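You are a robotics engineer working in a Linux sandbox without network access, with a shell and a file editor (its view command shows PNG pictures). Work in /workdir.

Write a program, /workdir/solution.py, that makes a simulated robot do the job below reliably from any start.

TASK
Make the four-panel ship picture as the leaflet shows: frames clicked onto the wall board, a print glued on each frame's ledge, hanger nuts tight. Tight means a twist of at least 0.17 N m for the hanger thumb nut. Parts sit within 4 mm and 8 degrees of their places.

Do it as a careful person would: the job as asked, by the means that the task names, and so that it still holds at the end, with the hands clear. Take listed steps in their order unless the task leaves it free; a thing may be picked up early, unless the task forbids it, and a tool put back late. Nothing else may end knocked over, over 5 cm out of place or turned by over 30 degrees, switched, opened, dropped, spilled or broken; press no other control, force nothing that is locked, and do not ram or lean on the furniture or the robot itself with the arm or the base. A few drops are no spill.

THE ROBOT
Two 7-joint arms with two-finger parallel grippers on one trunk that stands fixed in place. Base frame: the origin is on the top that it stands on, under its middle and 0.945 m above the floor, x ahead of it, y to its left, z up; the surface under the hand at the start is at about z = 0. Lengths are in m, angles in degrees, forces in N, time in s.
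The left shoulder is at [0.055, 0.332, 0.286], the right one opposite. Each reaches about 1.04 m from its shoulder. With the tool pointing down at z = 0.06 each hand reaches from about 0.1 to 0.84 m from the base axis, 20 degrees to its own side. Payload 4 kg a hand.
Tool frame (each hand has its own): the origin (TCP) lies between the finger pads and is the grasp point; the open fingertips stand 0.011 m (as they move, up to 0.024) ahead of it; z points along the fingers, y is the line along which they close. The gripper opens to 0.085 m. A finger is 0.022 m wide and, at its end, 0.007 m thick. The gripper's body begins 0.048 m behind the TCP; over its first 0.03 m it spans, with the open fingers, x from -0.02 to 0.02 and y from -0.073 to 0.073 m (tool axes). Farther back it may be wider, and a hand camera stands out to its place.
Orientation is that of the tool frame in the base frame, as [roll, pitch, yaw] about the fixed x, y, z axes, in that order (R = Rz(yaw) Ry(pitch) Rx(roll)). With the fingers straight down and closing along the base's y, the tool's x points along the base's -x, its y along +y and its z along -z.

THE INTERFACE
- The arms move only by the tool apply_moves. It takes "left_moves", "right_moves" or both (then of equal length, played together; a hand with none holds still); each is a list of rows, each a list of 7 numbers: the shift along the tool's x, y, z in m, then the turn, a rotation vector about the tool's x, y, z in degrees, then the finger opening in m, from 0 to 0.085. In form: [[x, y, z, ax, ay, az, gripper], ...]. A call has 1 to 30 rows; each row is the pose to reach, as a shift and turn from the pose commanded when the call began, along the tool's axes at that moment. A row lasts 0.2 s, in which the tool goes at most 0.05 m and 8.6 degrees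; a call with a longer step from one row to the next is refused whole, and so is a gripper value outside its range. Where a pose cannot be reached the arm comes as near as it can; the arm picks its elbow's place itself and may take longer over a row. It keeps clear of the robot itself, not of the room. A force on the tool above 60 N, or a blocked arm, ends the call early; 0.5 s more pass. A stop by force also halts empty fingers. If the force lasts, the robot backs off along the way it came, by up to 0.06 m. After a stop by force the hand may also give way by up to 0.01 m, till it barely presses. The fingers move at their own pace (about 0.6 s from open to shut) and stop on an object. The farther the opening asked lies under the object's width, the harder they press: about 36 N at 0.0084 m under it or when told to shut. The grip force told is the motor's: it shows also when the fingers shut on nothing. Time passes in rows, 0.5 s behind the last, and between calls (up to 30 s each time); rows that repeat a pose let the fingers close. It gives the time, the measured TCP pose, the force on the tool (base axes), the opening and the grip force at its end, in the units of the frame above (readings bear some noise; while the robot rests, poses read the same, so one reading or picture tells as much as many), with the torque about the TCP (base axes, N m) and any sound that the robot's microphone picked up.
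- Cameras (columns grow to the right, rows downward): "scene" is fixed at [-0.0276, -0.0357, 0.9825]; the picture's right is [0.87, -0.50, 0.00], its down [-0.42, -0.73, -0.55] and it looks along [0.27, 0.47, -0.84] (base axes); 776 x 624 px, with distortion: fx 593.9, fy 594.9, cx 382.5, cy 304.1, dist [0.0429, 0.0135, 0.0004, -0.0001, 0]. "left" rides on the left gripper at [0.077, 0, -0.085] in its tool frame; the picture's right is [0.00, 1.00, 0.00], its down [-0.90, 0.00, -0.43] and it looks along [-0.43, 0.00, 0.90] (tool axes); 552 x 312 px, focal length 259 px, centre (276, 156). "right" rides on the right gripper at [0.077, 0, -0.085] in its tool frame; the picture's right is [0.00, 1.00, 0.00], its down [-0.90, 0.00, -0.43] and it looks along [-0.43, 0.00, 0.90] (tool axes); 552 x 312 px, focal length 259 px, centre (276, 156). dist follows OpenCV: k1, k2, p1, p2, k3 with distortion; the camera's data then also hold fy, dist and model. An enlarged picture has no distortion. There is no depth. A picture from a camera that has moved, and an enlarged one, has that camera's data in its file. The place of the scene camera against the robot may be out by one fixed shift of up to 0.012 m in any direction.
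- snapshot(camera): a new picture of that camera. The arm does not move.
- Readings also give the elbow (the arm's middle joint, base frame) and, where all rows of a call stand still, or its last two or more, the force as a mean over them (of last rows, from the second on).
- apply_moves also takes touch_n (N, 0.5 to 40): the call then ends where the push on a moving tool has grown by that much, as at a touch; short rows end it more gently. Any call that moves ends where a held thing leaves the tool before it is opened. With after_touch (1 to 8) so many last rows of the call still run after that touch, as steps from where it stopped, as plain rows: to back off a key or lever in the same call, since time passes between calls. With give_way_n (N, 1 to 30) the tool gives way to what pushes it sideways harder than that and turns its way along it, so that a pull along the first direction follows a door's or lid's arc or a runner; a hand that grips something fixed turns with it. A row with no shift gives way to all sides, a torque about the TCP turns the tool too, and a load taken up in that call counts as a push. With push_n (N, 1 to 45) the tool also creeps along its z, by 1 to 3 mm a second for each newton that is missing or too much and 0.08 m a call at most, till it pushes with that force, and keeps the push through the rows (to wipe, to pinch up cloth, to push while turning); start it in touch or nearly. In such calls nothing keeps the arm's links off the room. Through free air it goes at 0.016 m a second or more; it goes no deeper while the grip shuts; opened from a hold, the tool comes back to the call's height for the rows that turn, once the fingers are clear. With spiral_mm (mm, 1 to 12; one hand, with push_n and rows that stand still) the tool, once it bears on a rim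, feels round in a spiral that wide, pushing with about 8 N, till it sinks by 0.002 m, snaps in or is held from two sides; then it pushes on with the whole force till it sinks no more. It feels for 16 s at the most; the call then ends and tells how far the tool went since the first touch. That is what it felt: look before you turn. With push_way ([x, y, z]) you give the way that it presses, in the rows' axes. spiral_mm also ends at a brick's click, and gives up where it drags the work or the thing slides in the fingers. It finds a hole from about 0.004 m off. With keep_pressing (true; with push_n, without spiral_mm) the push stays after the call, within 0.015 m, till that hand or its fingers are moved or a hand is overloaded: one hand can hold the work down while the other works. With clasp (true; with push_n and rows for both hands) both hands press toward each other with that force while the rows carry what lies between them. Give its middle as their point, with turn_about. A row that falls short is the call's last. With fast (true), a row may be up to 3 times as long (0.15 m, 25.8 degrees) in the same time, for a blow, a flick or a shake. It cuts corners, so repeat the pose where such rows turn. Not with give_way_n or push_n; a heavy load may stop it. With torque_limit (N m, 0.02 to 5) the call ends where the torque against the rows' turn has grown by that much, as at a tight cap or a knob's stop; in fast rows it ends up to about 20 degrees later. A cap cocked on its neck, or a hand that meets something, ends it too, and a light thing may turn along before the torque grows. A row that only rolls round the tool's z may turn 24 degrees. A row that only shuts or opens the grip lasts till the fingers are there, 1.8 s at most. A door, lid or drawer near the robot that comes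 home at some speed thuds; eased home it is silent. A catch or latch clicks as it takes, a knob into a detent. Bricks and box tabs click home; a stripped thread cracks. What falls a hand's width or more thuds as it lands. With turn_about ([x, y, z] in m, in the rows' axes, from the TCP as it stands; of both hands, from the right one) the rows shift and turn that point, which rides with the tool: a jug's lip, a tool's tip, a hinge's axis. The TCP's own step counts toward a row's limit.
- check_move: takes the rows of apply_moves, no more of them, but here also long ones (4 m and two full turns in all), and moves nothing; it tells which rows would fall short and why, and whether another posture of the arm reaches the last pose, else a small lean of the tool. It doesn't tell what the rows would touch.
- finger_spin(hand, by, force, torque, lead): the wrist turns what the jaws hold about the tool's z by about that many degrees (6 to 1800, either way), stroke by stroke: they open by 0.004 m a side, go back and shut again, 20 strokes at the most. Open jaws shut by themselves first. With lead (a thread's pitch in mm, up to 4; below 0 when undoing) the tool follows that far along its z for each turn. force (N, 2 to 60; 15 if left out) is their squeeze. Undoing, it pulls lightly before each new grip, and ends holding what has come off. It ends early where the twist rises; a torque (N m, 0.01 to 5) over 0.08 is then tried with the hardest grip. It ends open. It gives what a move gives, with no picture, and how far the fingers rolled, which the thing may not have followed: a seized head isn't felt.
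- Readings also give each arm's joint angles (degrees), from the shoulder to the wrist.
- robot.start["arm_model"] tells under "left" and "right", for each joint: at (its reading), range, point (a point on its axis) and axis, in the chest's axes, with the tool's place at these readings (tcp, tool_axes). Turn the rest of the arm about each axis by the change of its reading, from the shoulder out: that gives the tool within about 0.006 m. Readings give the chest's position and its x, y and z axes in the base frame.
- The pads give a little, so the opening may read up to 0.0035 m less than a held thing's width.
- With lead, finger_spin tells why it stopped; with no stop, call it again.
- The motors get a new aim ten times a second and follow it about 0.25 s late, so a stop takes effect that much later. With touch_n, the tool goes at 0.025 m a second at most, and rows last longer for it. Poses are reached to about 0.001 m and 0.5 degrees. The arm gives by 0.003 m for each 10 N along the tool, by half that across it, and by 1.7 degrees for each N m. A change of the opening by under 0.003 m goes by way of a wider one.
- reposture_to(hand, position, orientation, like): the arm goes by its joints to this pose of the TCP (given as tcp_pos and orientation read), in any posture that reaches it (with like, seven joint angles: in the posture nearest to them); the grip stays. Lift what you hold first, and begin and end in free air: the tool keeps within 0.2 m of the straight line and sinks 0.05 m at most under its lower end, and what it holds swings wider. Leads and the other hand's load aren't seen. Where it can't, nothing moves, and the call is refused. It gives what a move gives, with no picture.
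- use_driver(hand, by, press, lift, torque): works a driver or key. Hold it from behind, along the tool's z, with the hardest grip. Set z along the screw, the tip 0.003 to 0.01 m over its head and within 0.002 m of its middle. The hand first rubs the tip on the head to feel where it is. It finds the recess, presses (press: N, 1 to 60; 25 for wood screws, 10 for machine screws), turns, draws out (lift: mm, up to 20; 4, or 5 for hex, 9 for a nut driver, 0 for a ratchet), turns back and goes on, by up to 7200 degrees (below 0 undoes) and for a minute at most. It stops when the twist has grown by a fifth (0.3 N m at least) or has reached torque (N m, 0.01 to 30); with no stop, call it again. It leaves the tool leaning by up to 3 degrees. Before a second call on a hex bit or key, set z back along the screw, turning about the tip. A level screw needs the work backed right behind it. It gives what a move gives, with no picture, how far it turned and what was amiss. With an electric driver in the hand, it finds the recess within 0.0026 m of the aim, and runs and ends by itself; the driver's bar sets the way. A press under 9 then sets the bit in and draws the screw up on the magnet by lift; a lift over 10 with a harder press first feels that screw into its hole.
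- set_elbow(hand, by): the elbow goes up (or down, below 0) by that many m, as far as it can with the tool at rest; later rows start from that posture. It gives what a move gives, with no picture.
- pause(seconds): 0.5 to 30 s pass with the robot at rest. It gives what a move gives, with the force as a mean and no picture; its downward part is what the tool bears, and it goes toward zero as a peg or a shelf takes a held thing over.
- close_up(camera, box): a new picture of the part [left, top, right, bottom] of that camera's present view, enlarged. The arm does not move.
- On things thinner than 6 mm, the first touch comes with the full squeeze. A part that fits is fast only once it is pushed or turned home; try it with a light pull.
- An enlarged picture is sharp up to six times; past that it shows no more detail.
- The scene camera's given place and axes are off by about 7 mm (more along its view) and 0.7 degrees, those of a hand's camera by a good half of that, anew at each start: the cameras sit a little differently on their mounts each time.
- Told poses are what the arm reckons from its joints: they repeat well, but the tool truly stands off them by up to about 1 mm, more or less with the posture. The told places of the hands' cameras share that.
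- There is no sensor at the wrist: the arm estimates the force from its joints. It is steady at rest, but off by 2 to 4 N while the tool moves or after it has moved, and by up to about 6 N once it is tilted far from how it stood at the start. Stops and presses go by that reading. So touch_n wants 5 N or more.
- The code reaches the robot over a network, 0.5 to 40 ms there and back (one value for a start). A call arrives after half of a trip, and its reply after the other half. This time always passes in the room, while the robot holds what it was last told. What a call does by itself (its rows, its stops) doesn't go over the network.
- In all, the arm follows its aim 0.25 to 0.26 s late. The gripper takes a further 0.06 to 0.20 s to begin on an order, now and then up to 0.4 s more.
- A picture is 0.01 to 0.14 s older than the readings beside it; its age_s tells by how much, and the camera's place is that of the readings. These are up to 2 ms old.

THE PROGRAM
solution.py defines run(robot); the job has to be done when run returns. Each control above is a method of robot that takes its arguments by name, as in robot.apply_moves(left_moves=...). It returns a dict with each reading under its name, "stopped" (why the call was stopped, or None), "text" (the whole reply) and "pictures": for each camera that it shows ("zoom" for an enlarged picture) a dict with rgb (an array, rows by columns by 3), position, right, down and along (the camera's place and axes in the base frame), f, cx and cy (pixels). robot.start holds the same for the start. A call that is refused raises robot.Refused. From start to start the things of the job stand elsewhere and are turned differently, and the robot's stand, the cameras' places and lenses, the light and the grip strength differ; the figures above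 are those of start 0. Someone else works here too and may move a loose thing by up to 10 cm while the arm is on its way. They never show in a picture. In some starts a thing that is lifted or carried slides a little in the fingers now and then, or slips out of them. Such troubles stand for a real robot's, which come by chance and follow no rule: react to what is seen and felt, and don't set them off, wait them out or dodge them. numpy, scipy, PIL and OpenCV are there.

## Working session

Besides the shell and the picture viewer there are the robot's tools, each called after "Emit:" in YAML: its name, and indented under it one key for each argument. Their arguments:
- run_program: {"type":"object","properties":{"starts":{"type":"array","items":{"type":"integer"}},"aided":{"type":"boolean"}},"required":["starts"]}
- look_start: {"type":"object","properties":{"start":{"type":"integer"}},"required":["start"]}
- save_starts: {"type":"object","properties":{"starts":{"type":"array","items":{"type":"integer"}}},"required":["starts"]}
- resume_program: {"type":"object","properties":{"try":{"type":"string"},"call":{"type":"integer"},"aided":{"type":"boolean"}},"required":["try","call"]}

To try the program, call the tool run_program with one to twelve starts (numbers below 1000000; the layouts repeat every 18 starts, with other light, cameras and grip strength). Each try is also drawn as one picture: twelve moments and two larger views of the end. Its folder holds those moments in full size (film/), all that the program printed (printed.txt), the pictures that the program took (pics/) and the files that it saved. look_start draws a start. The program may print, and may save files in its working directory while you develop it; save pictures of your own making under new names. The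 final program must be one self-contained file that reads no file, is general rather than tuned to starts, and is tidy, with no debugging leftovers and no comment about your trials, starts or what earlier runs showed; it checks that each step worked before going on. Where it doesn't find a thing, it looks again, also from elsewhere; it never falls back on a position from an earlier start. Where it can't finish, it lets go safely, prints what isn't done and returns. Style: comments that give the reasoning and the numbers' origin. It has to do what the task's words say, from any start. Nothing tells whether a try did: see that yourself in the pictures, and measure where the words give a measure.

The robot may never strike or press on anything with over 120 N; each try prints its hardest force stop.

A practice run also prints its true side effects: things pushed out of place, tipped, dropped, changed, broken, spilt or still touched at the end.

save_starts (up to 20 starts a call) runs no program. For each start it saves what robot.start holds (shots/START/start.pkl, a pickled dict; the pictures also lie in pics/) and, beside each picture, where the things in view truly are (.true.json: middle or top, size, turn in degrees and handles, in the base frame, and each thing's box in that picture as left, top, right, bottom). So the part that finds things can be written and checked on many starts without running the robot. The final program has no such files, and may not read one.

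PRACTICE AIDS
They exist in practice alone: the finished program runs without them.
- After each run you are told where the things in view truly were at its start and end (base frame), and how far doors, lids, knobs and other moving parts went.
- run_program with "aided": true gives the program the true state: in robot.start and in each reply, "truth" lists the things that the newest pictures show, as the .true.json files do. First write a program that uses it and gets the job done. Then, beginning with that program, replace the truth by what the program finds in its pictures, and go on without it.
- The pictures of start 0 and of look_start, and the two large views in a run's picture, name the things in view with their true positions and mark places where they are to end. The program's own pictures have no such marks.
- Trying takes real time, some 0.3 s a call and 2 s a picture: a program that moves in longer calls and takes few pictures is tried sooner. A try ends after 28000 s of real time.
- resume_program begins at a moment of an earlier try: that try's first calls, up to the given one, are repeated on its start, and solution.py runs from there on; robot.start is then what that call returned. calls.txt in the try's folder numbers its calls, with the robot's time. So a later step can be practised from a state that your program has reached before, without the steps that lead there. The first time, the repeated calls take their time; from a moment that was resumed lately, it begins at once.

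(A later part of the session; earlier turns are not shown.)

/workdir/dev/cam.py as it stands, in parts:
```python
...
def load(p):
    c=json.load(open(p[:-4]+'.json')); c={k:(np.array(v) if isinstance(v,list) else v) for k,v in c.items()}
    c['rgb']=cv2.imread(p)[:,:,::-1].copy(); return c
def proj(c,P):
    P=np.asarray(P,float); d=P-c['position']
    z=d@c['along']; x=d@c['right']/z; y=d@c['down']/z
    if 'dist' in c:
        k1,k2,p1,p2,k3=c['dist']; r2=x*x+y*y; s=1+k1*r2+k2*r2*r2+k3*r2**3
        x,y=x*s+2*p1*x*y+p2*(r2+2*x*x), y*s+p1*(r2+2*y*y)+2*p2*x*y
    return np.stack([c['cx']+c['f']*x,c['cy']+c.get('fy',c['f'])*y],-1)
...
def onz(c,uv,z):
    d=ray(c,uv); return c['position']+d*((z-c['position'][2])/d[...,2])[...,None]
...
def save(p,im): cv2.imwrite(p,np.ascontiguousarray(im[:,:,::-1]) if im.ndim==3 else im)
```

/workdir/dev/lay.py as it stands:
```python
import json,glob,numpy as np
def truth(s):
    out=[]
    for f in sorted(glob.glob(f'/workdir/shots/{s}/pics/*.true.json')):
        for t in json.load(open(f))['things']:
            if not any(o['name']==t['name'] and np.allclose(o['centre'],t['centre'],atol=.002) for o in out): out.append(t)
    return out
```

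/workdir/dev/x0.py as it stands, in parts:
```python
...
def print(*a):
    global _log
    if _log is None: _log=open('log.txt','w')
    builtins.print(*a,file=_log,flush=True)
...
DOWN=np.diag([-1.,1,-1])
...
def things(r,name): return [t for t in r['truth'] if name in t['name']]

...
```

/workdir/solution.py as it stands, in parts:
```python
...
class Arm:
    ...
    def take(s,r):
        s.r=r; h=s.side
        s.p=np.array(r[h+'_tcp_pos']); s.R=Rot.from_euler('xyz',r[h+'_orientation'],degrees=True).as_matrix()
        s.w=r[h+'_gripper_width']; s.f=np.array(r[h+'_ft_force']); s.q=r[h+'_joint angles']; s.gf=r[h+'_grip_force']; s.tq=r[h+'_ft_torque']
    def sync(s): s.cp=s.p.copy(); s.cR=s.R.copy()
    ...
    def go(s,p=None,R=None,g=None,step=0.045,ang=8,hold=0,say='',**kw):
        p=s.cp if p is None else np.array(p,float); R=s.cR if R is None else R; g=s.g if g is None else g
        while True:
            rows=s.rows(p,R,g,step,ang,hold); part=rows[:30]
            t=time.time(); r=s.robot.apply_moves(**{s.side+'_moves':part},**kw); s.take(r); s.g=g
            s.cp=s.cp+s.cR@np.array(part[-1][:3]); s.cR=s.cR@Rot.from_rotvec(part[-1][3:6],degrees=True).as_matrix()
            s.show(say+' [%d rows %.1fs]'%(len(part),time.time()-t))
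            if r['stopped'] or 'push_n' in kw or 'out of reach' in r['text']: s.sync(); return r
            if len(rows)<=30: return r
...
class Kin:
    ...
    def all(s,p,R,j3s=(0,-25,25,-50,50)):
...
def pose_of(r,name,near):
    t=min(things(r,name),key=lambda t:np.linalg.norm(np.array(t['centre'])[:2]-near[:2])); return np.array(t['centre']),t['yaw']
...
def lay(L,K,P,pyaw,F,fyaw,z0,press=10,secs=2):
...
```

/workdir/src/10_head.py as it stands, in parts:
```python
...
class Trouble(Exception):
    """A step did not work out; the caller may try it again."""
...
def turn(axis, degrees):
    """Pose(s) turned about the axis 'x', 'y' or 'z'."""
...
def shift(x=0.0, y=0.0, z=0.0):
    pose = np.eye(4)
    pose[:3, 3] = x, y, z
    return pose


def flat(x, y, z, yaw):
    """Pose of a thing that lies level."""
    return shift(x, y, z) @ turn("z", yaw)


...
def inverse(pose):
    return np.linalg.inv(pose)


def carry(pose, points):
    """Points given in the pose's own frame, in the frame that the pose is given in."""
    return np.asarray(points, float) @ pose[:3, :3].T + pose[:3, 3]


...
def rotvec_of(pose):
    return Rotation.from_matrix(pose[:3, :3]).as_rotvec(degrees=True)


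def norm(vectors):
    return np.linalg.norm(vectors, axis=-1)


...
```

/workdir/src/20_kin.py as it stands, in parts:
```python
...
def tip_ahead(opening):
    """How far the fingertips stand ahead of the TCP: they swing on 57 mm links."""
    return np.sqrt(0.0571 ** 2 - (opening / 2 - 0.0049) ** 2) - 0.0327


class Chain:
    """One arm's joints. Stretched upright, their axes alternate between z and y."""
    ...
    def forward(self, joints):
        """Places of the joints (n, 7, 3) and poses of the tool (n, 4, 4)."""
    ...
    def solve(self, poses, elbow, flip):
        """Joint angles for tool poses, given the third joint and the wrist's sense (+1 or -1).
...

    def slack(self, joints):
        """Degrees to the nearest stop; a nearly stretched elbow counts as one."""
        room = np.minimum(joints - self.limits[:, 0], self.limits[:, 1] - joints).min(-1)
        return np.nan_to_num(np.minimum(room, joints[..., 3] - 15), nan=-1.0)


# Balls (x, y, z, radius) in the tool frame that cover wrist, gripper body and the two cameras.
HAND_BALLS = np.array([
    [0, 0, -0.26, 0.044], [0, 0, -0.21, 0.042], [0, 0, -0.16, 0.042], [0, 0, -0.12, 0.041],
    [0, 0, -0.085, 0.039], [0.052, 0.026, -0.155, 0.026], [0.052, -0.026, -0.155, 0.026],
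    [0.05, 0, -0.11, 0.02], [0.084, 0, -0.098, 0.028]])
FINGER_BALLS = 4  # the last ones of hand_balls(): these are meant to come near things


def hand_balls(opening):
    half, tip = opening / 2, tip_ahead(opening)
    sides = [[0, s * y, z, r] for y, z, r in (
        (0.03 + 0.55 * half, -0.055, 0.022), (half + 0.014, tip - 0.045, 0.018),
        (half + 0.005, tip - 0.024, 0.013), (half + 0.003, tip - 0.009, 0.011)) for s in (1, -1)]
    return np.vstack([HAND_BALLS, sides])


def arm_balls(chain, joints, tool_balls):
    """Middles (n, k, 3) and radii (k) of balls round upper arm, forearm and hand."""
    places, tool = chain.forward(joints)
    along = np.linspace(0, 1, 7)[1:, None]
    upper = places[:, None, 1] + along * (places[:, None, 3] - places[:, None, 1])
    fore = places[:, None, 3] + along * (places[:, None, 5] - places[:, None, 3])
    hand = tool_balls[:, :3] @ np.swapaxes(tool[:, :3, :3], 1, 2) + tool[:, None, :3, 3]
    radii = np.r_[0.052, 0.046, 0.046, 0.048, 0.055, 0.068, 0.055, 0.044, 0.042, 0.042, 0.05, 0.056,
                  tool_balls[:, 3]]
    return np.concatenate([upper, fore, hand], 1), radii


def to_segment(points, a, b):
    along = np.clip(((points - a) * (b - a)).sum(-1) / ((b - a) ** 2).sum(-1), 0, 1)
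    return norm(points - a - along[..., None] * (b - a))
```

View /workdir/v/m.png

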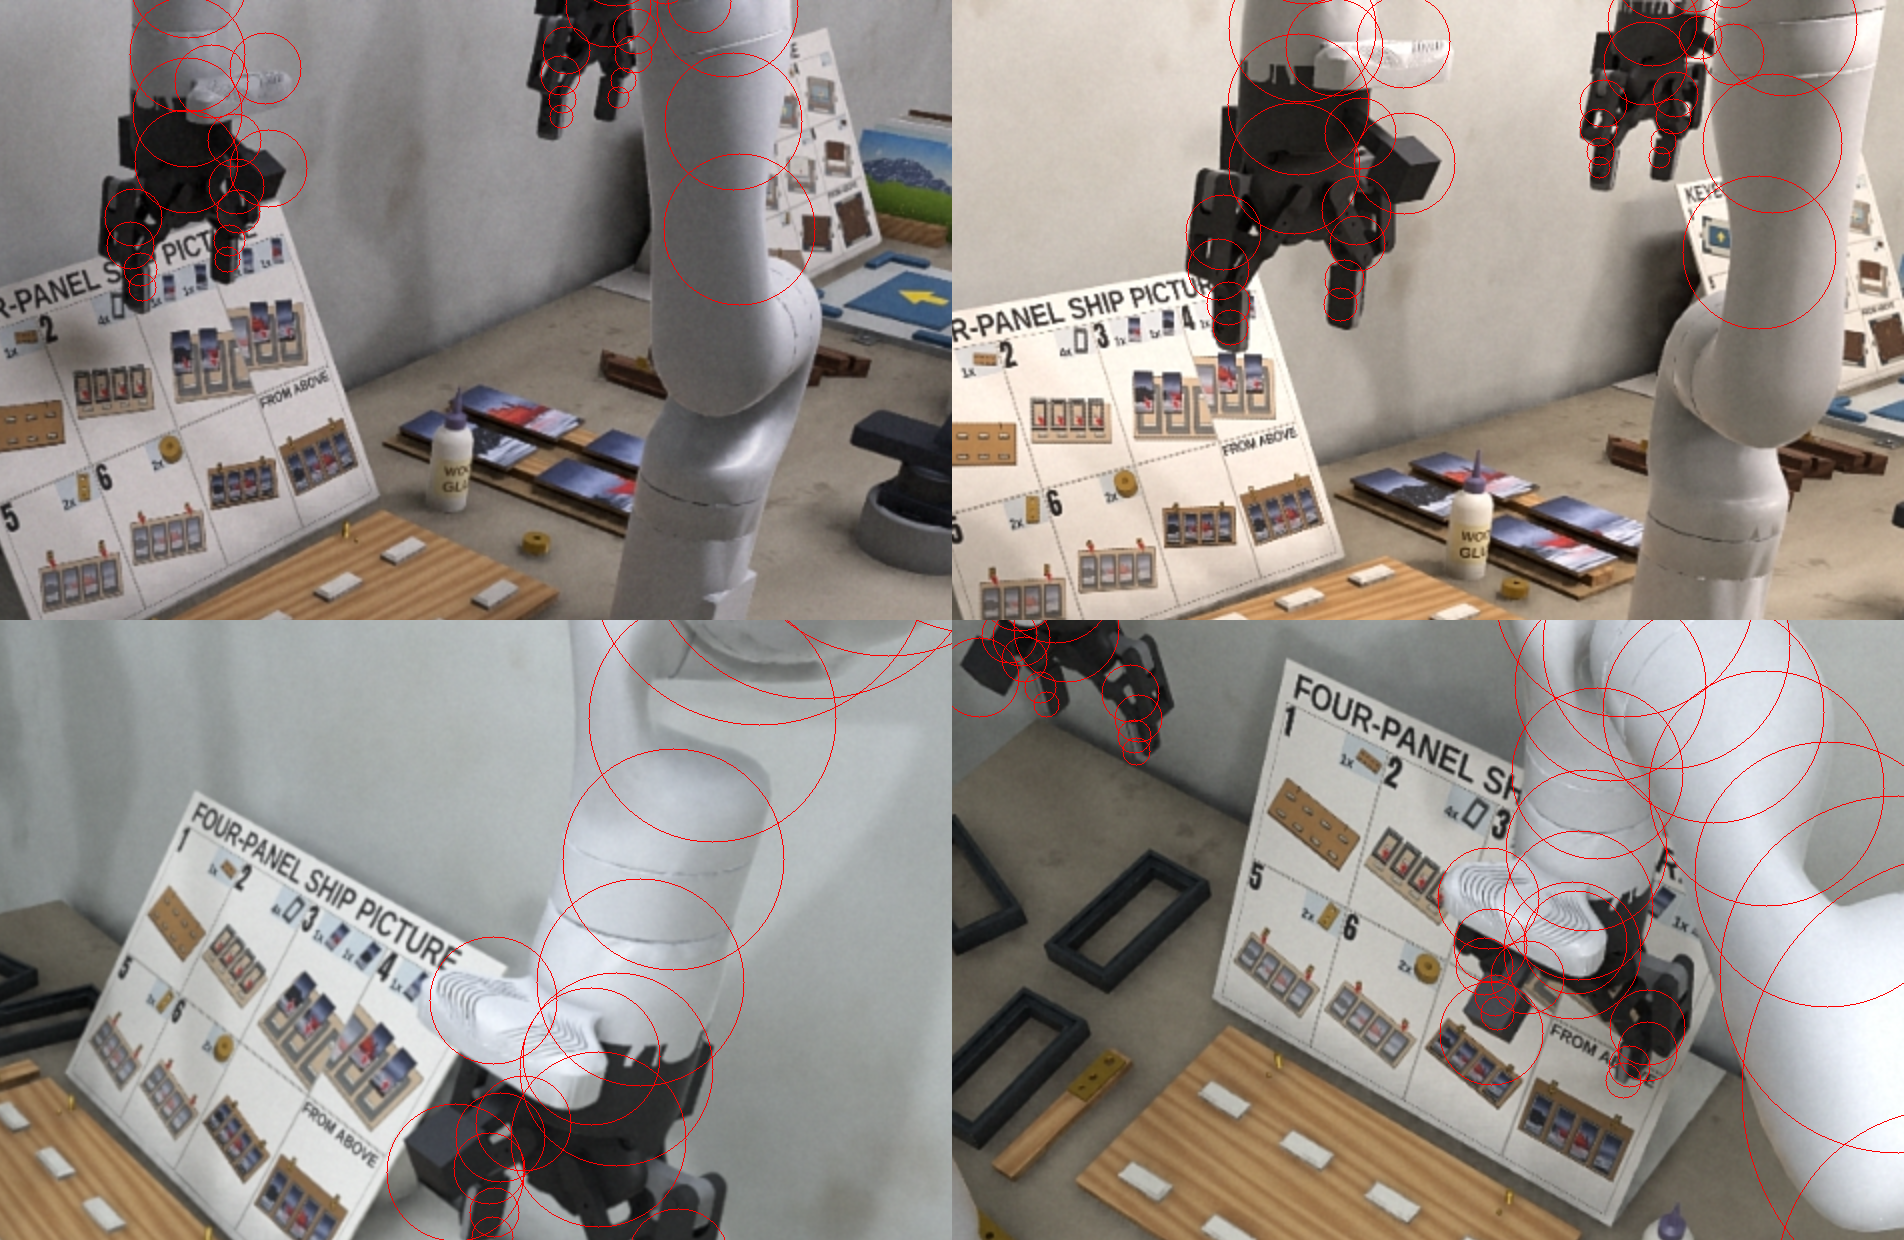

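```bash
cd /workdir; python3 - <<'E'
import sys; sys.path[:0]=['/workdir/dev','/tmp']
import cam,pickle,numpy as np,cv2
np.set_printoptions(precision=3,suppress=True,linewidth=150)
S=lambda s:pickle.load(open(f'/workdir/shots/{s}/start.pkl','rb'))['pictures']['scene']
def und(c,uv):
    K=np.array([[c['f'],0,c['cx']],[0,c['fy'],c['cy']],[0,0,1]]); return cv2.undistortPoints(np.array([[uv]],float),K,c['dist'],P=K)[0,0]
c=S(14)
for n,uv,z in(('TL',(317.5,20),.265),('BL',(280.5,188.5),0),('BR',(480,302),0),('flap',((1722-652)/2,(1070-620)/2),0)): print(n,cam.onz(c,und(c,uv),z))
c=S(4)
for n,uv,z in(('TL',((238+600)/2,312/2),.265),('BR',((378+600)/2,497/2),0),('2nd BR',((882+600)/2,243/2),0),('2nd TR',((828+600)/2,30/2),.265),('2nd flap',((592+600)/2,283/2),0)): print(n,cam.onz(c,und(c,uv),z))
c=S(7)
for n,uv,z in(('2nd TL',((1677-952+600)/2,185/2),.265),('2nd flap',((1612-952+600)/2,390/2),0)): print(n,cam.onz(c,und(c,uv),z))
tiles=[]
for s in (14,11,12,9):
    c=S(s); im=c['rgb'].copy()
    for b,rr in [((.03,0,.085),.03),((0,0,.04),.06),((-.07,0,.08),.04)]+[((x,0,z),.03) for x,z in zip(np.linspace(0,-.2,8),np.linspace(.1,.9,8))]:
        b=np.array(b); d=(b-c['position'])@c['along']
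        if d>.1: cv2.circle(im,tuple((cam.proj(c,b)).astype(int).tolist()),int(c['f']*rr/d),(255,0,0),1)
    if s==9:
        for y in (1.2,1.3,1.4,1.5):
            cv2.line(im,*[tuple(cam.proj(c,[.645,y,z]).astype(int).tolist()) for z in(0,.3)],(0,255,0))
    tiles.append(im)
cam.save('/workdir/v/m.png',np.vstack([np.hstack(tiles[:2]),np.hstack(tiles[2:])]))
E
```

```text
TL [0.605 0.416 0.265]
BL [ 0.462  0.418 -0.   ]
BR [ 0.463 -0.002  0.   ]
flap [ 0.654 -0.     0.   ]
TL [0.36  0.532 0.265]
BR [0.394 0.295 0.   ]
2nd BR [ 0.391 -0.762  0.   ]
2nd TR [ 0.515 -0.704  0.265]
2nd flap [ 0.577 -0.348  0.   ]
2nd TL [ 0.546 -0.317  0.265]
2nd flap [ 0.599 -0.334  0.   ]
```

View /workdir/v/m.png

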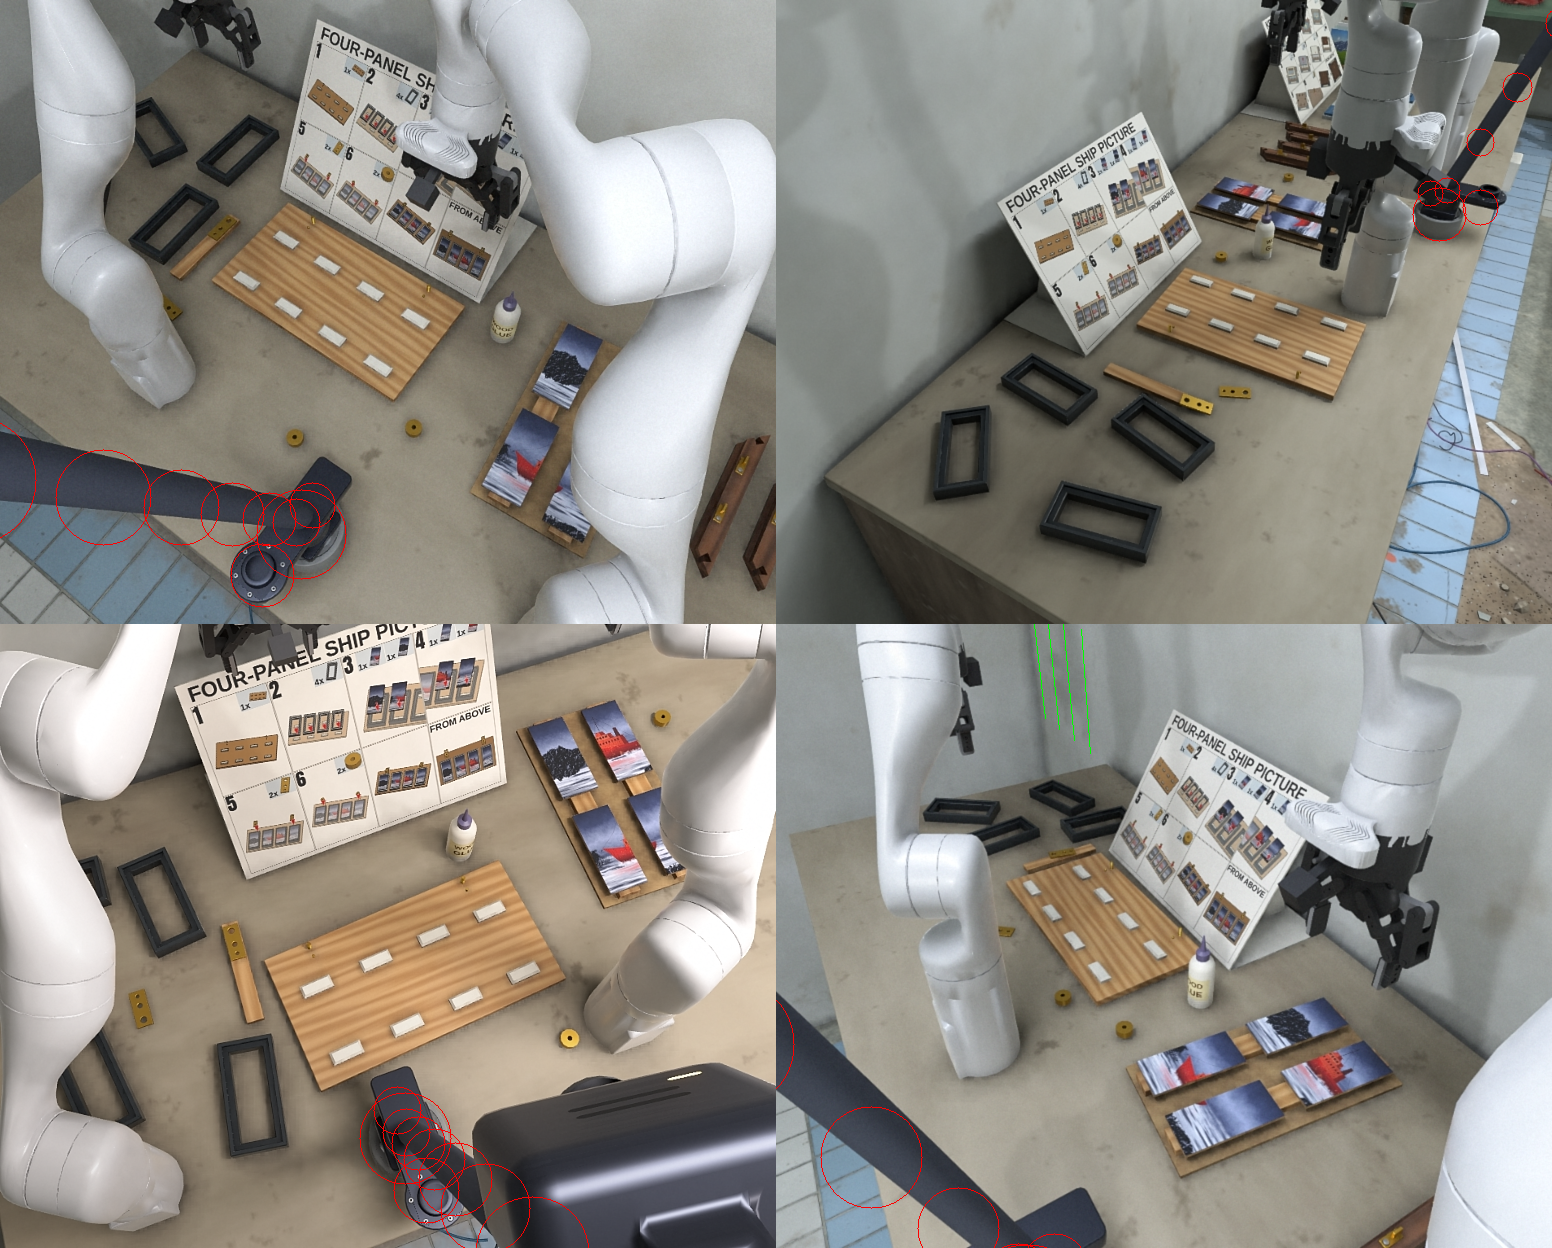

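```bash
cd /workdir; python3 - <<'E'
s=open('src/20_kin.py').read()
i=s.index('    def slack(self, joints):')
s=s[:i]+'''    def slack(self, joints):
        """Degrees to the nearest stop; a nearly stretched elbow or wrist counts as one."""
        room = np.minimum(joints - self.limits[:, 0], self.limits[:, 1] - joints).min(-1)
        stretched = np.minimum(joints[..., 3] - 15, np.abs(joints[..., 5]) - 8)
        return np.nan_to_num(np.minimum(room, stretched), nan=-1.0)


# The arm is covered with balls, rows of (x, y, z, radius). Six each lie along upper arm and
# forearm; those of wrist, gripper body and cameras are in the tool frame.
LINK_RADII = [0.052, 0.046, 0.046, 0.048, 0.055, 0.068, 0.055, 0.044, 0.042, 0.042, 0.05, 0.056]
HAND_BALLS = np.array([
    [0, 0, -0.26, 0.044], [0, 0, -0.21, 0.042], [0, 0, -0.16, 0.042], [0, 0, -0.12, 0.043],
    [0, 0, -0.085, 0.039], [0.052, 0.026, -0.155, 0.026], [0.052, -0.026, -0.155, 0.026],
    [0.05, 0, -0.11, 0.02], [0.083, 0, -0.096, 0.024]])
BODY_BALLS = len(LINK_RADII) + len(HAND_BALLS)  # all further ones are fingers or what they hold
NO_LOAD = np.empty((0, 4))


def hand_balls(opening, load=NO_LOAD):
    half, tip = opening / 2, tip_ahead(opening)
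    finger = [[0, 0.03 + 0.55 * half, -0.055, 0.022], [0, half + 0.012, tip - 0.048, 0.017],
              [0, half + 0.004, tip - 0.024, 0.011]]
    finger += [[x, half + 0.0035, tip - 0.004, 0.004] for x in (-0.007, 0, 0.007)]
    return np.vstack([HAND_BALLS, finger, np.multiply(finger, [1, -1, 1, 1]), load])


def box_balls(pose, size):
    """Balls along the long middle lines of a flat box."""
    radius = max(size[2] / 2, 0.008)
    x, y = (np.linspace(-1, 1, n) * max(s / 2 - radius / 2, 0) for s, n in zip(size, (2, 4)))
    return np.array([[*carry(pose, [a, b, 0]), radius] for a in x for b in y])


def to_segment(points, a, b):
    a, b = np.asarray(a, float), np.asarray(b, float)
    along = np.clip(((points - a) * (b - a)).sum(-1) / ((b - a) ** 2).sum(-1), 0, 1)
    return norm(points - a - along[..., None] * (b - a))


def to_box(points, pose, size):
    beyond = np.abs(carry(inverse(pose), points)) - np.divide(size, 2)
    return norm(np.maximum(beyond, 0)) + np.minimum(beyond.max(-1), 0)


class Thing:
    """Something on the bench; its pose is that of the middle of its box."""

    def __init__(self, kind, pose, size):
        self.kind, self.pose, self.size = kind, pose, np.array(size, float)


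class Room:
    """What the arms have to keep clear of."""

    CLUTTER = 0.04  # no flat thing on the bench stands higher: a frame on the board is 0.036

    def __init__(self):
        self.leaflet = None  # middle of its foot, x pointing to the wall behind it
        self.things = []
        self.arms = []

    def distance(self, points, skip):
        """From points to the wall, the leaflets, the robot's mast and the standing bottle."""
        # Until the leaflet is seen, it may stand anywhere along a wall that is close by.
        foot = shift(0.39) if self.leaflet is None else self.leaflet
        x, y, z = np.moveaxis(carry(inverse(foot), points), -1, 0)
        # The sheet, 0.42 wide, leans back at 62 degrees up to 0.265; its stand reaches 0.193 back
        # to the wall. The leaflet of the next job begins 0.8 to the right.
        beside = -1.0 if self.leaflet is None else np.minimum(np.abs(y) - 0.212, y + 0.8)
        found = np.maximum(np.maximum(0.475 * z - 0.88 * x, z - 0.268), beside)
        found = np.minimum(found, foot[0, 3] + 0.195 - points[..., 0])
        for a, b, radius in (([0.06, 0, 0.09], [-0.08, 0, 0.07], 0.05),
                             ([0, 0, 0.1], [-0.25, 0, 0.95], 0.04),
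                             ([-0.15, -0.05, 0.95], [-0.15, 0.05, 0.95], 0.13)):
            found = np.minimum(found, to_segment(points, a, b) - radius)
        for thing in self.things:
            if thing.size[2] > self.CLUTTER and thing not in skip:
                found = np.minimum(found, to_box(points, thing.pose, thing.size))
        return found

    def clearance(self, arm, joints, balls, working=False, skip=()):
        """Least free distance for each posture.

        On the way the whole arm has to stay over the clutter. When working, fingers and load may go
        down between the things; those in skip are the ones that they are meant to touch.
        """
        places, tool = arm.chain.forward(joints)
        along = np.linspace(0, 1, 7)[1:, None]
        links = [places[:, None, i] + along * (places[:, None, i + 2] - places[:, None, i])
                 for i in (1, 3)]
        hand = balls[:, :3] @ np.swapaxes(tool[:, :3, :3], 1, 2) + tool[:, None, :3, 3]
        points = np.concatenate(links + [hand], 1)
        radii = np.r_[LINK_RADII, balls[:, 3]]
        found = self.distance(points, skip)
        for other in self.arms:
            if other is arm:
                column = to_segment(hand, arm.chain.foot * [1, 1, 0], places[0, 1]) - 0.055
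                upper = to_segment(hand, places[:, None, 1], places[:, None, 3]) - 0.055
                found[:, len(LINK_RADII):] = np.minimum(found[:, len(LINK_RADII):],
                                                        np.minimum(column, upper))
            else:
                for a, b, radius in other.capsules():
                    found = np.minimum(found, to_segment(points, a, b) - radius)
        if not working:
            return (np.minimum(found, points[..., 2] - self.CLUTTER) - radii).min(1)
        found[:, :BODY_BALLS] = np.minimum(found, points[..., 2] - 0.015)[:, :BODY_BALLS]
        for thing in self.things:
            if thing not in skip:
                # Next to low things, whose places are well known, 8 mm less room will do.
                near = to_box(hand, thing.pose, thing.size) + 0.008
                found[:, len(LINK_RADII):] = np.minimum(found[:, len(LINK_RADII):], near)
        return (found - radii).min(1)
'''
open('src/20_kin.py','w').write(s)
E
cat > src/30_arm.py <<'E'


# ---------------------------------------------------------------- moving an arm

OPEN = 0.085
WORK_MARGIN = 0.009  # free distance asked of a working pose
WAY_MARGIN = 0.025  # and of the way there
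JOINT_WEIGHTS = np.array([1, 1, 1, 1, 0.6, 0.8, 0.4])  # what a degree of each joint costs


class Arm:
    def __init__(self, robot, side, room):
        self.robot, self.side, self.room = robot, side, room
        self.chain = Chain(robot.start, side)
        self.load = NO_LOAD
        self.read(robot.start)
        self.aim = self.pose  # the pose last commanded: rows count from it
        self.order = OPEN  # the opening last commanded
        room.arms.append(self)

    def read(self, reply):
        rotation = Rotation.from_euler("xyz", reply[self.side + "_orientation"], degrees=True)
        self.pose = pose_of(reply[self.side + "_tcp_pos"], rotation.as_matrix())
        self.joints = np.array(reply[self.side + "_joint angles"], float)
        self.opening = reply[self.side + "_gripper_width"]
        self.squeeze = reply[self.side + "_grip_force"]
        self.force = np.array(reply[self.side + "_ft_force"], float)
        self.text = reply["text"]
        return reply

    def capsules(self):
        places, tool = (a[0] for a in self.chain.forward(self.joints))
        return ((places[0] * [1, 1, 0], places[1], 0.055), (places[1], places[3], 0.07),
                (places[3], places[5], 0.07), (places[5], tool[:3, 3], 0.11))

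    def postures(self, poses, opening=OPEN, load=NO_LOAD, skip=()):
        """Rates m sequences of k tool poses (m, k, 4, 4) that are to be gone through in line.

        Gives each one's cost (inf if it cannot be done) and the best joints for its first pose.
        """
        poses = np.asarray(poses)
        elbows, flips = np.repeat(Chain.ELBOWS, 2), np.tile([1.0, -1.0], len(Chain.ELBOWS))
        joints = self.chain.solve(poses[:, None], elbows[:, None], flips[:, None])
        slack = self.chain.slack(joints).min(-1)
        good = slack > 4
        good &= (np.abs(np.diff(np.nan_to_num(joints), axis=2)) < 70).all((2, 3))
        free = np.zeros(good.shape)
        if good.any():
            free[good] = self.room.clearance(self, joints[good].reshape(-1, 7), hand_balls(opening, load),
                                             True, skip).reshape(good.sum(), -1).min(1)
        way = np.abs(np.nan_to_num(joints[:, :, 0]) - self.joints) @ JOINT_WEIGHTS
        cost = (0.03 * way + 0.08 * np.abs(elbows) + 0.6 * np.maximum(15 - slack, 0)
                + 500 * np.maximum(WAY_MARGIN - free, 0))
        cost[~good | (free < WORK_MARGIN)] = np.inf
        best, each = cost.argmin(1), np.arange(len(poses))
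        return cost[each, best], joints[each, best, 0]

    def route(self, goal):
        """Postures between which straight moves of the joints lead to the goal in free air."""
        balls = hand_balls(self.opening, self.load)
        start = self.joints
        ends = np.minimum(self.room.clearance(self, [start, goal], balls) - 0.003, WAY_MARGIN)

        def free(froms, tos):
            # Near either end the way may be as tight as that end is.
            part = np.linspace(0, 1, 26)[:, None]
            joints = (froms[:, None] + part * (tos - froms)[:, None]).reshape(-1, 7)
            eased = [e + 0.001 * np.maximum(np.abs(joints - q).max(1) - 8, 0)
                     for e, q in zip(ends, (start, goal))]
            need = np.minimum(np.minimum(*eased), WAY_MARGIN)
            return (self.room.clearance(self, joints, balls) >= need).reshape(len(froms), -1).all(1)

        def length(a, b):
            return norm((a - b) * JOINT_WEIGHTS)

        if free(start[None], goal[None])[0]:
            return [goal]
        random = np.random.default_rng(0)
        for spread in (12, 25, 45, 70):
            vias = start + random.random((150, 1)) * (goal - start) + random.normal(0, spread, (150, 7))
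            vias = np.clip(vias, self.chain.limits[:, 0] + 8, self.chain.limits[:, 1] - 8)
            vias = vias[(self.room.clearance(self, vias, balls) > WAY_MARGIN) & (vias[:, 3] > 20)]
            if not len(vias):
                continue
            out = free(np.tile(start, (len(vias), 1)), vias)
            home = free(vias, np.tile(goal, (len(vias), 1)))
            if (out & home).any():
                return [min(vias[out & home], key=lambda v: length(start, v) + length(v, goal)), goal]
            pairs = sorted(itertools.product(vias[out], vias[home]),
                           key=lambda p: length(start, p[0]) + length(*p) + length(p[1], goal))[:200]
            if pairs:
                joined = free(*np.swapaxes(pairs, 0, 1))
                if joined.any():
                    return [*pairs[joined.argmax()], goal]
        raise Trouble("no free way for the %s arm" % self.side)

    def hop(self, goal):
        """One straight move of the joints, halved while it is more than reposture_to takes."""
        part = np.linspace(0, 1, 13)[:, None]
        tool = self.chain.forward(self.joints + part * (goal - self.joints))[1]
        path = tool[:, :3, 3]
        bulge = norm(path - path[0] - part * (path[-1] - path[0])).max()
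        sag = min(path[0, 2], path[-1, 2]) - path[:, 2].min()
        size = np.abs((goal - self.joints) * JOINT_WEIGHTS).max()
        if bulge < 0.12 and sag < 0.03 and size < 75:
            try:
                angles = Rotation.from_matrix(tool[-1, :3, :3]).as_euler("xyz", degrees=True)
                reply = self.read(self.robot.reposture_to(
                    hand=self.side, position=path[-1].tolist(), orientation=angles.tolist(),
                    like=goal.tolist()))
            except self.robot.Refused as refusal:
                if size < 15:
                    raise Trouble("a move of the %s arm was refused: %s" % (self.side, refusal))
            else:
                self.aim = self.pose if reply["stopped"] else tool[-1]
                if reply["stopped"]:
                    raise Trouble("the %s arm was stopped: %s" % (self.side, reply["stopped"]))
                return
        self.hop((self.joints + goal) / 2)
        self.hop(goal)

    def travel(self, goal):
        if np.abs(goal - self.joints).max() > 0.3:
            for joints in self.route(goal):
                self.hop(joints)

    def rows(self, rows, **options):
        """Plays rows; gives why they were stopped, if they were."""
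        reply = self.read(self.robot.apply_moves(**{self.side + "_moves": rows}, **options))
        self.order = rows[-1][6]
        if reply["stopped"] or "push_n" in options or "out of reach" in self.text:
            self.aim = self.pose
        else:
            last = Rotation.from_rotvec(rows[-1][3:6], degrees=True).as_matrix()
            self.aim = self.aim @ pose_of(rows[-1][:3], last)
        return reply["stopped"]

    def line(self, pose=None, opening=None, step=0.03, rest=0, **options):
        """Takes the tool straight to a pose. With options a stop is told, otherwise it is trouble."""
        pose = self.aim if pose is None else pose
        opening = self.order if opening is None else opening
        while True:
            move = inverse(self.aim) @ pose
            whole = np.r_[move[:3, 3], rotvec_of(move)]
            count = int(max(norm(whole[:3]) / step, norm(whole[3:]) / 8) + 1)
            rows = [[*(whole * min((i + 1) / count, 1)).tolist(), float(opening)]
                    for i in range(count + rest)]
            stopped = self.rows(rows[:30], **options)
            if stopped and not options:
                raise Trouble("the %s arm was stopped: %s" % (self.side, stopped))
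            if stopped or len(rows) <= 30 or "out of reach" in self.text:
                return stopped

    def grip(self, opening):
        self.line(opening=opening)

    def rise(self, height, **options):
        return self.line(shift(z=height) @ self.aim, **options)

    def park(self):
        """Folds the arm up on its own side, where it hides nothing and hinders nobody."""
        outward = np.sign(self.chain.foot[1])
        self.travel(np.array([70 * outward, -5, 0, 100, 0, 85, 70 * outward]) * self.chain.signs)
E
cat > dev/dbg.py <<'E'

# ================= development only
import builtins, time, pickle, json, os
_log=None
def log(*a):
    global _log
    if _log is None: _log=open('log.txt','w')
    builtins.print(*a,file=_log,flush=True)
np.set_printoptions(precision=4,suppress=True,linewidth=200)
class Spy:
    def __init__(s,robot): s.r=robot; s.start=robot.start; s.Refused=robot.Refused; s.n=0; s.last=robot.start; s.truth=robot.start.get('truth'); s.t0=time.time()
    def __getattr__(s,name):
        f=getattr(s.r,name)
        def g(**kw):
            t=time.time()
            try: r=f(**kw)
            except s.Refused as e: log('   REFUSED',name,str(e)[:200]); raise
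            s.n+=1; s.last=r
            if r.get('truth'): s.truth=r['truth']
            if name in('snapshot','close_up'): log(f'  #{s.n} {name} {kw.get("camera")}'); return r
            h=kw.get('hand') or ('right' if 'right_moves' in kw else 'left')
            o={k:v for k,v in kw.items() if k not in('hand','position','orientation','like','left_moves','right_moves')}
            rows=kw.get(h+'_moves'); what=f'{len(rows)}r{np.round(np.array(rows[-1])*[1e3,1e3,1e3,1,1,1,1e3],1).tolist()}' if rows else ''
            if 'like' in kw: what='dq=%.0f'%np.abs(np.array(kw['like'])-r[h+'_joint angles']).max()
            extra=[l[:260] for l in r['text'].split('\n') if l and not l.startswith(('left_','right_','chest','time_s','left joints allow','right joints allow'))]
            log(f"  #{s.n} {h[0]} t={r['time_s']:.0f} {name[:6]} {what} {o or ''} p={np.round(np.array(r[h+'_tcp_pos'])*1e3,1).tolist()} f={r[h+'_ft_force']} w={r[h+'_gripper_width']*1e3:.1f} gf={r[h+'_grip_force']} q={np.round(r[h+'_joint angles']).astype(int).tolist()} {extra or ''}")
            return r
        return g
def truths(robot,name): return [t for t in robot.truth if name in t['name']]
def tr(robot,name): log('   TRUTH',[(t['name'],t['centre'],t.get('yaw'),t.get('tilt')) for t in truths(robot,name)])
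def tpose(t): return flat(*t['centre'],t['yaw'])
def resumed(robot,s):
    if 'arm_model' not in robot.start:
        st=pickle.load(open(f'/workdir/shots/{s}/start.pkl','rb'))
        robot.start={**robot.pause(seconds=.5),'arm_model':st['arm_model'],'truth':robot.start.get('truth')}
E
cat > dev/mk.sh <<'E'
#!/bin/bash
# mk.sh experiment.py : infrastructure + debugging + experiment -> solution.py
cd /workdir; cat src/[0-9]*.py dev/dbg.py "$@" > solution.py; python3 -c "import ast;ast.parse(open('solution.py').read())"
E
chmod +x dev/mk.sh
cat > dev/feas.py <<'E'
# offline feasibility of glue poses
import sys; sys.path[:0]=['/workdir/dev']
import lay
class Fake:
    def __init__(s,n): s.start=pickle.load(open(f'/workdir/shots/{n}/start.pkl','rb'))
def side(az,dip,roll=0): return turn('z',az)@turn('y',90+dip)@turn('z',180+roll)
for n in range(18):
    rb=Fake(n); room=Room(); arms=[Arm(rb,h,room) for h in('left','right')]
    for a in arms: o=np.sign(a.chain.foot[1]); a.joints=np.array([70*o,-5,0,100,0,85,70*o])*a.chain.signs
    T=lay.truth(n); B=tpose([t for t in T if t['name']=='wall board'][0]); lf=[t for t in T if 'leaflet' in t['name']]
    room.leaflet=flat(lf[0]['centre'][0]-.0965,lf[0]['centre'][1],0,lf[0]['yaw']+90) if lf else flat({6:.395,13:.44}.get(n,.44),B[1,3],0,0)
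    out=[]
    delta=25; nozzle=np.array([np.cos(np.radians(delta)),0,-np.sin(np.radians(delta))])*.075
    for a in arms:
      row=[]
      for eps in (20,):
        for i in range(4):
            azs=np.arange(-180,180,15)
            P=[[shift(*carry(B,[(i-1.5)*.089+x,-.018+y,z-.015]))@side(az,eps,180)@shift(*-nozzle) for x,y,z in((0,0,.09),(-.026,-.05,.031),(-.026,.05,.031),(.026,.05,.031),(.026,-.05,.031))] for az in azs]
            c,q=a.postures(P,.037)
            row.append('%d(%d:%.0f)'%(np.isfinite(c).sum(),azs[c.argmin()],c.min()))
      out.append(a.side[0]+' '+' '.join(row))
    bt=[t for t in T if 'glue' in t['name']]
    if bt:
        for a in arms:
            azs=np.arange(-180,180,15); b=bt[0]['centre']
            c,q=a.postures([[shift(b[0],b[1],z)@side(az,delta) for z in(.18,.05)] for az in azs]); out.append('B'+a.side[0]+' %d(%d:%.0f)'%(np.isfinite(c).sum(),azs[c.argmin()],c.min()))
    print(n,' | '.join(out))
E
dev/mk.sh dev/feas.py && time python3 solution.py
```

```text
0 l 0(-180:inf) 0(-180:inf) 0(-180:inf) 0(-180:inf) | r 0(-180:inf) 0(-180:inf) 0(-180:inf) 0(-180:inf) | Bl 8(90:11) | Br 8(120:8)
1 l 0(-180:inf) 0(-180:inf) 0(-180:inf) 0(-180:inf) | r 0(-180:inf) 0(-180:inf) 0(-180:inf) 0(-180:inf) | Bl 8(75:12) | Br 7(60:10)
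2 l 0(-180:inf) 0(-180:inf) 0(-180:inf) 0(-180:inf) | r 0(-180:inf) 0(-180:inf) 0(-180:inf) 0(-180:inf)
3 l 0(-180:inf) 0(-180:inf) 0(-180:inf) 0(-180:inf) | r 0(-180:inf) 0(-180:inf) 0(-180:inf) 0(-180:inf)
4 l 0(-180:inf) 0(-180:inf) 0(-180:inf) 0(-180:inf) | r 0(-180:inf) 0(-180:inf) 0(-180:inf) 0(-180:inf) | Bl 7(90:11) | Br 8(60:10)
5 l 0(-180:inf) 0(-180:inf) 0(-180:inf) 0(-180:inf) | r 0(-180:inf) 0(-180:inf) 0(-180:inf) 0(-180:inf)
6 l 0(-180:inf) 0(-180:inf) 0(-180:inf) 0(-180:inf) | r 0(-180:inf) 0(-180:inf) 0(-180:inf) 0(-180:inf)
7 l 0(-180:inf) 0(-180:inf) 0(-180:inf) 0(-180:inf) | r 0(-180:inf) 0(-180:inf) 0(-180:inf) 0(-180:inf) | Bl 10(-105:7) | Br 9(120:8)
8 l 0(-180:inf) 0(-180:inf) 0(-180:inf) 0(-180:inf) | r 0(-180:inf) 0(-180:inf) 0(-180:inf) 0(-180:inf) | Bl 8(-105:11) | Br 8(75:11)
9 l 0(-180:inf) 0(-180:inf) 0(-180:inf) 0(-180:inf) | r 0(-180:inf) 0(-180:inf) 0(-180:inf) 0(-180:inf)
10 l 0(-180:inf) 0(-180:inf) 0(-180:inf) 0(-180:inf) | r 0(-180:inf) 0(-180:inf) 0(-180:inf) 0(-180:inf) | Bl 11(-90:10) | Br 9(60:10)
11 l 0(-180:inf) 0(-180:inf) 0(-180:inf) 0(-180:inf) | r 0(-180:inf) 0(-180:inf) 0(-180:inf) 0(-180:inf) | Bl 12(-120:6) | Br 9(120:8)
12 l 0(-180:inf) 0(-180:inf) 0(-180:inf) 0(-180:inf) | r 0(-180:inf) 0(-180:inf) 0(-180:inf) 0(-180:inf) | Bl 7(-60:10) | Br 10(105:8)
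13 l 0(-180:inf) 0(-180:inf) 0(-180:inf) 0(-180:inf) | r 0(-180:inf) 0(-180:inf) 0(-180:inf) 0(-180:inf)
14 l 0(-180:inf) 0(-180:inf) 0(-180:inf) 0(-180:inf) | r 0(-180:inf) 0(-180:inf) 0(-180:inf) 0(-180:inf) | Bl 8(30:10) | Br 9(105:8)
15 l 0(-180:inf) 0(-180:inf) 0(-180:inf) 0(-180:inf) | r 0(-180:inf) 0(-180:inf) 0(-180:inf) 0(-180:inf) | Bl 10(-105:7) | Br 9(120:8)
16 l 0(-180:inf) 0(-180:inf) 0(-180:inf) 0(-180:inf) | r 0(-180:inf) 0(-180:inf) 0(-180:inf) 0(-180:inf) | Bl 10(-105:7) | Br 9(120:8)
17 l 0(-180:inf) 0(-180:inf) 0(-180:inf) 0(-180:inf) | r 0(-180:inf) 0(-180:inf) 0(-180:inf) 0(-180:inf)
real	0m2.490s
user	0m2.352s
sys	0m0.181s
```

```bash
cd /workdir; python3 - <<'E'
s=open('src/20_kin.py').read()
s=s.replace("""            else:
                for a, b, radius in other.capsules():""","""            elif other not in skip:
                for a, b, radius in other.capsules():""")
open('src/20_kin.py','w').write(s)
E
cat > dev/xl.py <<'E'
def setup(robot,s=0):
    resumed(robot,s); robot=Spy(robot); room=Room(); L,R=[Arm(robot,h,room) for h in('left','right')]
    room.leaflet=flat(.445,.5,0,0); return robot,room,L,R
def side(az,dip,roll=0): return turn('z',az)@turn('y',90+dip)@turn('z',180+roll)
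def goto(a,seqs,opening=None,skip=(),extra=0):
    c,q=a.postures(seqs,a.opening if opening is None else opening,a.load,skip); c=c+extra; i=c.argmin()
    if not np.isfinite(c[i]): raise Trouble('no posture')
    a.travel(q[i]); return np.array(seqs[i]),i
def bottle_balls(G): return np.array([[*carry(inverse(G),[0,0,z]),r] for z,r in((.018,.026),(.045,.022),(.07,.022),(.095,.013),(.12,.006))])
def handover(A,B,Ga):
    Hs=[shift(x,y,z)@turn('z',az)@turn('y',90+dep)@turn('z',roll) for x in(.3,.38) for y in(-.05,.05) for z in(.28,.36) for az in(-120,-90,-60) for dep in(0,25) for roll in(-40,0,40)]
    ca,qa=A.postures([[H@Ga@shift(z=-.13),H@Ga] [::-1] for H in Hs],.06,skip=[B])
    Gs=[flat(0,0,.012,r) for r in(90,-90)]
    cb,qb=B.postures([[H@G@shift(z=-.13),H@G] for H in Hs for G in Gs],.06,skip=[A])
    k=(cb+np.repeat(ca,2)).argmin(); log('handover',k,cb[k],ca[k//2],Hs[k//2][:3,2:].T)
    return Hs[k//2],Gs[k%2],qa[k//2],qb[k]
FRAMES=[(0.228,0.851,-123),(0.495,0.797,-86),(0.379,0.996,-2)]
E
cat > dev/e1.py <<'E'
def run(robot):
    robot,room,L,R=setup(robot)
    b=truths(robot,'glue')[0]['centre']; bot=Thing('bottle',shift(*b),(.038,.038,.125)); room.things.append(bot)
    L.park()
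    Ga=shift(z=.06)@side(0,30)
    S,i=goto(R,[[shift(b[0],b[1],z)@turn('z',az)@Ga@shift(z=-d) for z,d in((.06,.07),(0,.07),(0,0),(.1,0))] for az in range(-180,180,15)],skip=[bot])
    R.line(S[1],.07); R.line(S[2],rest=1); R.grip(.0325); R.line(S[3]); room.things.remove(bot); R.load=bottle_balls(Ga)
    tr(Spy(robot) and robot,'glue')
    H,Gb,qa,qb=handover(R,L,Ga)
    R.travel(qa); L.travel(qb); robot.snapshot(camera='left'); robot.snapshot(camera='scene'); tr(robot,'glue')
    L.line(H@Gb,.06,rest=1); L.grip(.0325); robot.snapshot(camera='scene'); R.grip(.06); R.line(R.aim@shift(z=-.13)); R.load=NO_LOAD; L.load=bottle_balls(Gb)
    robot.snapshot(camera='left'); tr(robot,'glue')
    L.line(L.aim@shift(z=-.05)); R.park()
    log('MARK handover done',H.tolist(),Gb.tolist(),qa.tolist(),S[2].tolist())
    x,y,a=FRAMES[0]; F=flat(x,y,0,a)
    S,i=goto(L,[[F@shift(0,0,z+.113)@turn('z',r)@DOWN for z in(.07,.017)] for r in(0,90,180,270)])
    robot.snapshot(camera='left'); tr(robot,'glue')
    Rr=S[0].copy(); Rr[:3,3]=0
    for u,v in((.0265,.04),(.0265,-.04),(-.0265,-.04),(-.0265,.04)):
        L.line(shift(*carry(F,[u,v,.017+.113+.012]))@Rr)
        L.line(shift(z=-.02)@L.aim,step=.003,touch_n=5)
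        L.rise(.014)
    robot.snapshot(camera='left'); L.rise(.06); robot.snapshot(camera='left'); tr(robot,'glue')
E
dev/mk.sh dev/xl.py dev/e1.py
```

```text
(no output)
```

Emit:
run_program:
  starts: [0]
  aided: true

```text
start 0: the program ran to its end; ended at 68 s after 37 calls; force stops 0; side effects: sp glue is still touched; picture: runs/013_start0/film.png
truly, at the start (base frame, m): wall board middle [0.318, 0.5, 0.015], turned -90.0 degrees; rock print middle [0.482, 0.13, 0.021], turned -92.0 degrees; bow print middle [0.318, 0.135, 0.021], turned -92.0 degrees; stern print middle [0.479, 0.04, 0.021], turned -92.0 degrees; wave print middle [0.315, 0.045, 0.021], turned -92.0 degrees; brass wall hanger middle [0.133, 0.565, 0.002], turned 54.0 degrees; brass wall hanger middle [0.171, 0.74, 0.002], turned -70.0 degrees; small box frame middle [0.228, 0.851, 0.011], turned -123.0 degrees; small box frame middle [0.379, 0.996, 0.011], turned -2.0 degrees; small box frame middle [0.495, 0.797, 0.011], turned -86.0 degrees; small box frame middle [0.505, 0.951, 0.011], turned 4.0 degrees; hanger thumb nut middle [0.134, 0.235, 0.007], turned -34.0 degrees; hanger thumb nut middle [0.186, 0.298, 0.007], turned 174.0 degrees; print rest middle [0.398, 0.087, 0.009], turned -92.0 degrees; small glue bottle middle [0.381, 0.228, 0.063], turned -95.0 degrees; fourth turn button middle [0.336, -0.137, 0.026], turned to 0.0 degrees (shut 0.0, open 110.0)
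truly, at the end (base frame, m): wall board middle [0.318, 0.5, 0.015], turned -90.0 degrees; rock print middle [0.482, 0.13, 0.021], turned -92.0 degrees; bow print middle [0.318, 0.135, 0.021], turned -92.0 degrees; stern print middle [0.479, 0.04, 0.021], turned -92.0 degrees; wave print middle [0.315, 0.045, 0.021], turned -92.0 degrees; brass wall hanger middle [0.133, 0.565, 0.002], turned 54.0 degrees; small box frame middle [0.228, 0.851, 0.011], turned -123.0 degrees; small box frame middle [0.379, 0.996, 0.011], turned -2.0 degrees; small box frame middle [0.495, 0.797, 0.011], turned -86.0 degrees; small box frame middle [0.505, 0.951, 0.011], turned 4.0 degrees; hanger thumb nut middle [0.134, 0.235, 0.007], turned -34.0 degrees; hanger thumb nut middle [0.186, 0.298, 0.007], turned 174.0 degrees; small glue bottle middle [0.276, 0.852, 0.153], turned 3.0 degrees; hanger rest middle [0.32, 0.732, 0.005], turned 0.0 degrees
truly, parts that move: fourth turn button turns from 0 (shut) to 110 (open) degrees: 0 at the start, 0 to 0 on the way, 0 at the end; fifth turn button turns from 0 (shut) to 110 (open) degrees: 0 at the start, 0 to 0 on the way, 0 at the end; third turn button turns from 0 (shut) to 110 (open) degrees: 0 at the start, 0 to 0 on the way, 0 at the end
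```

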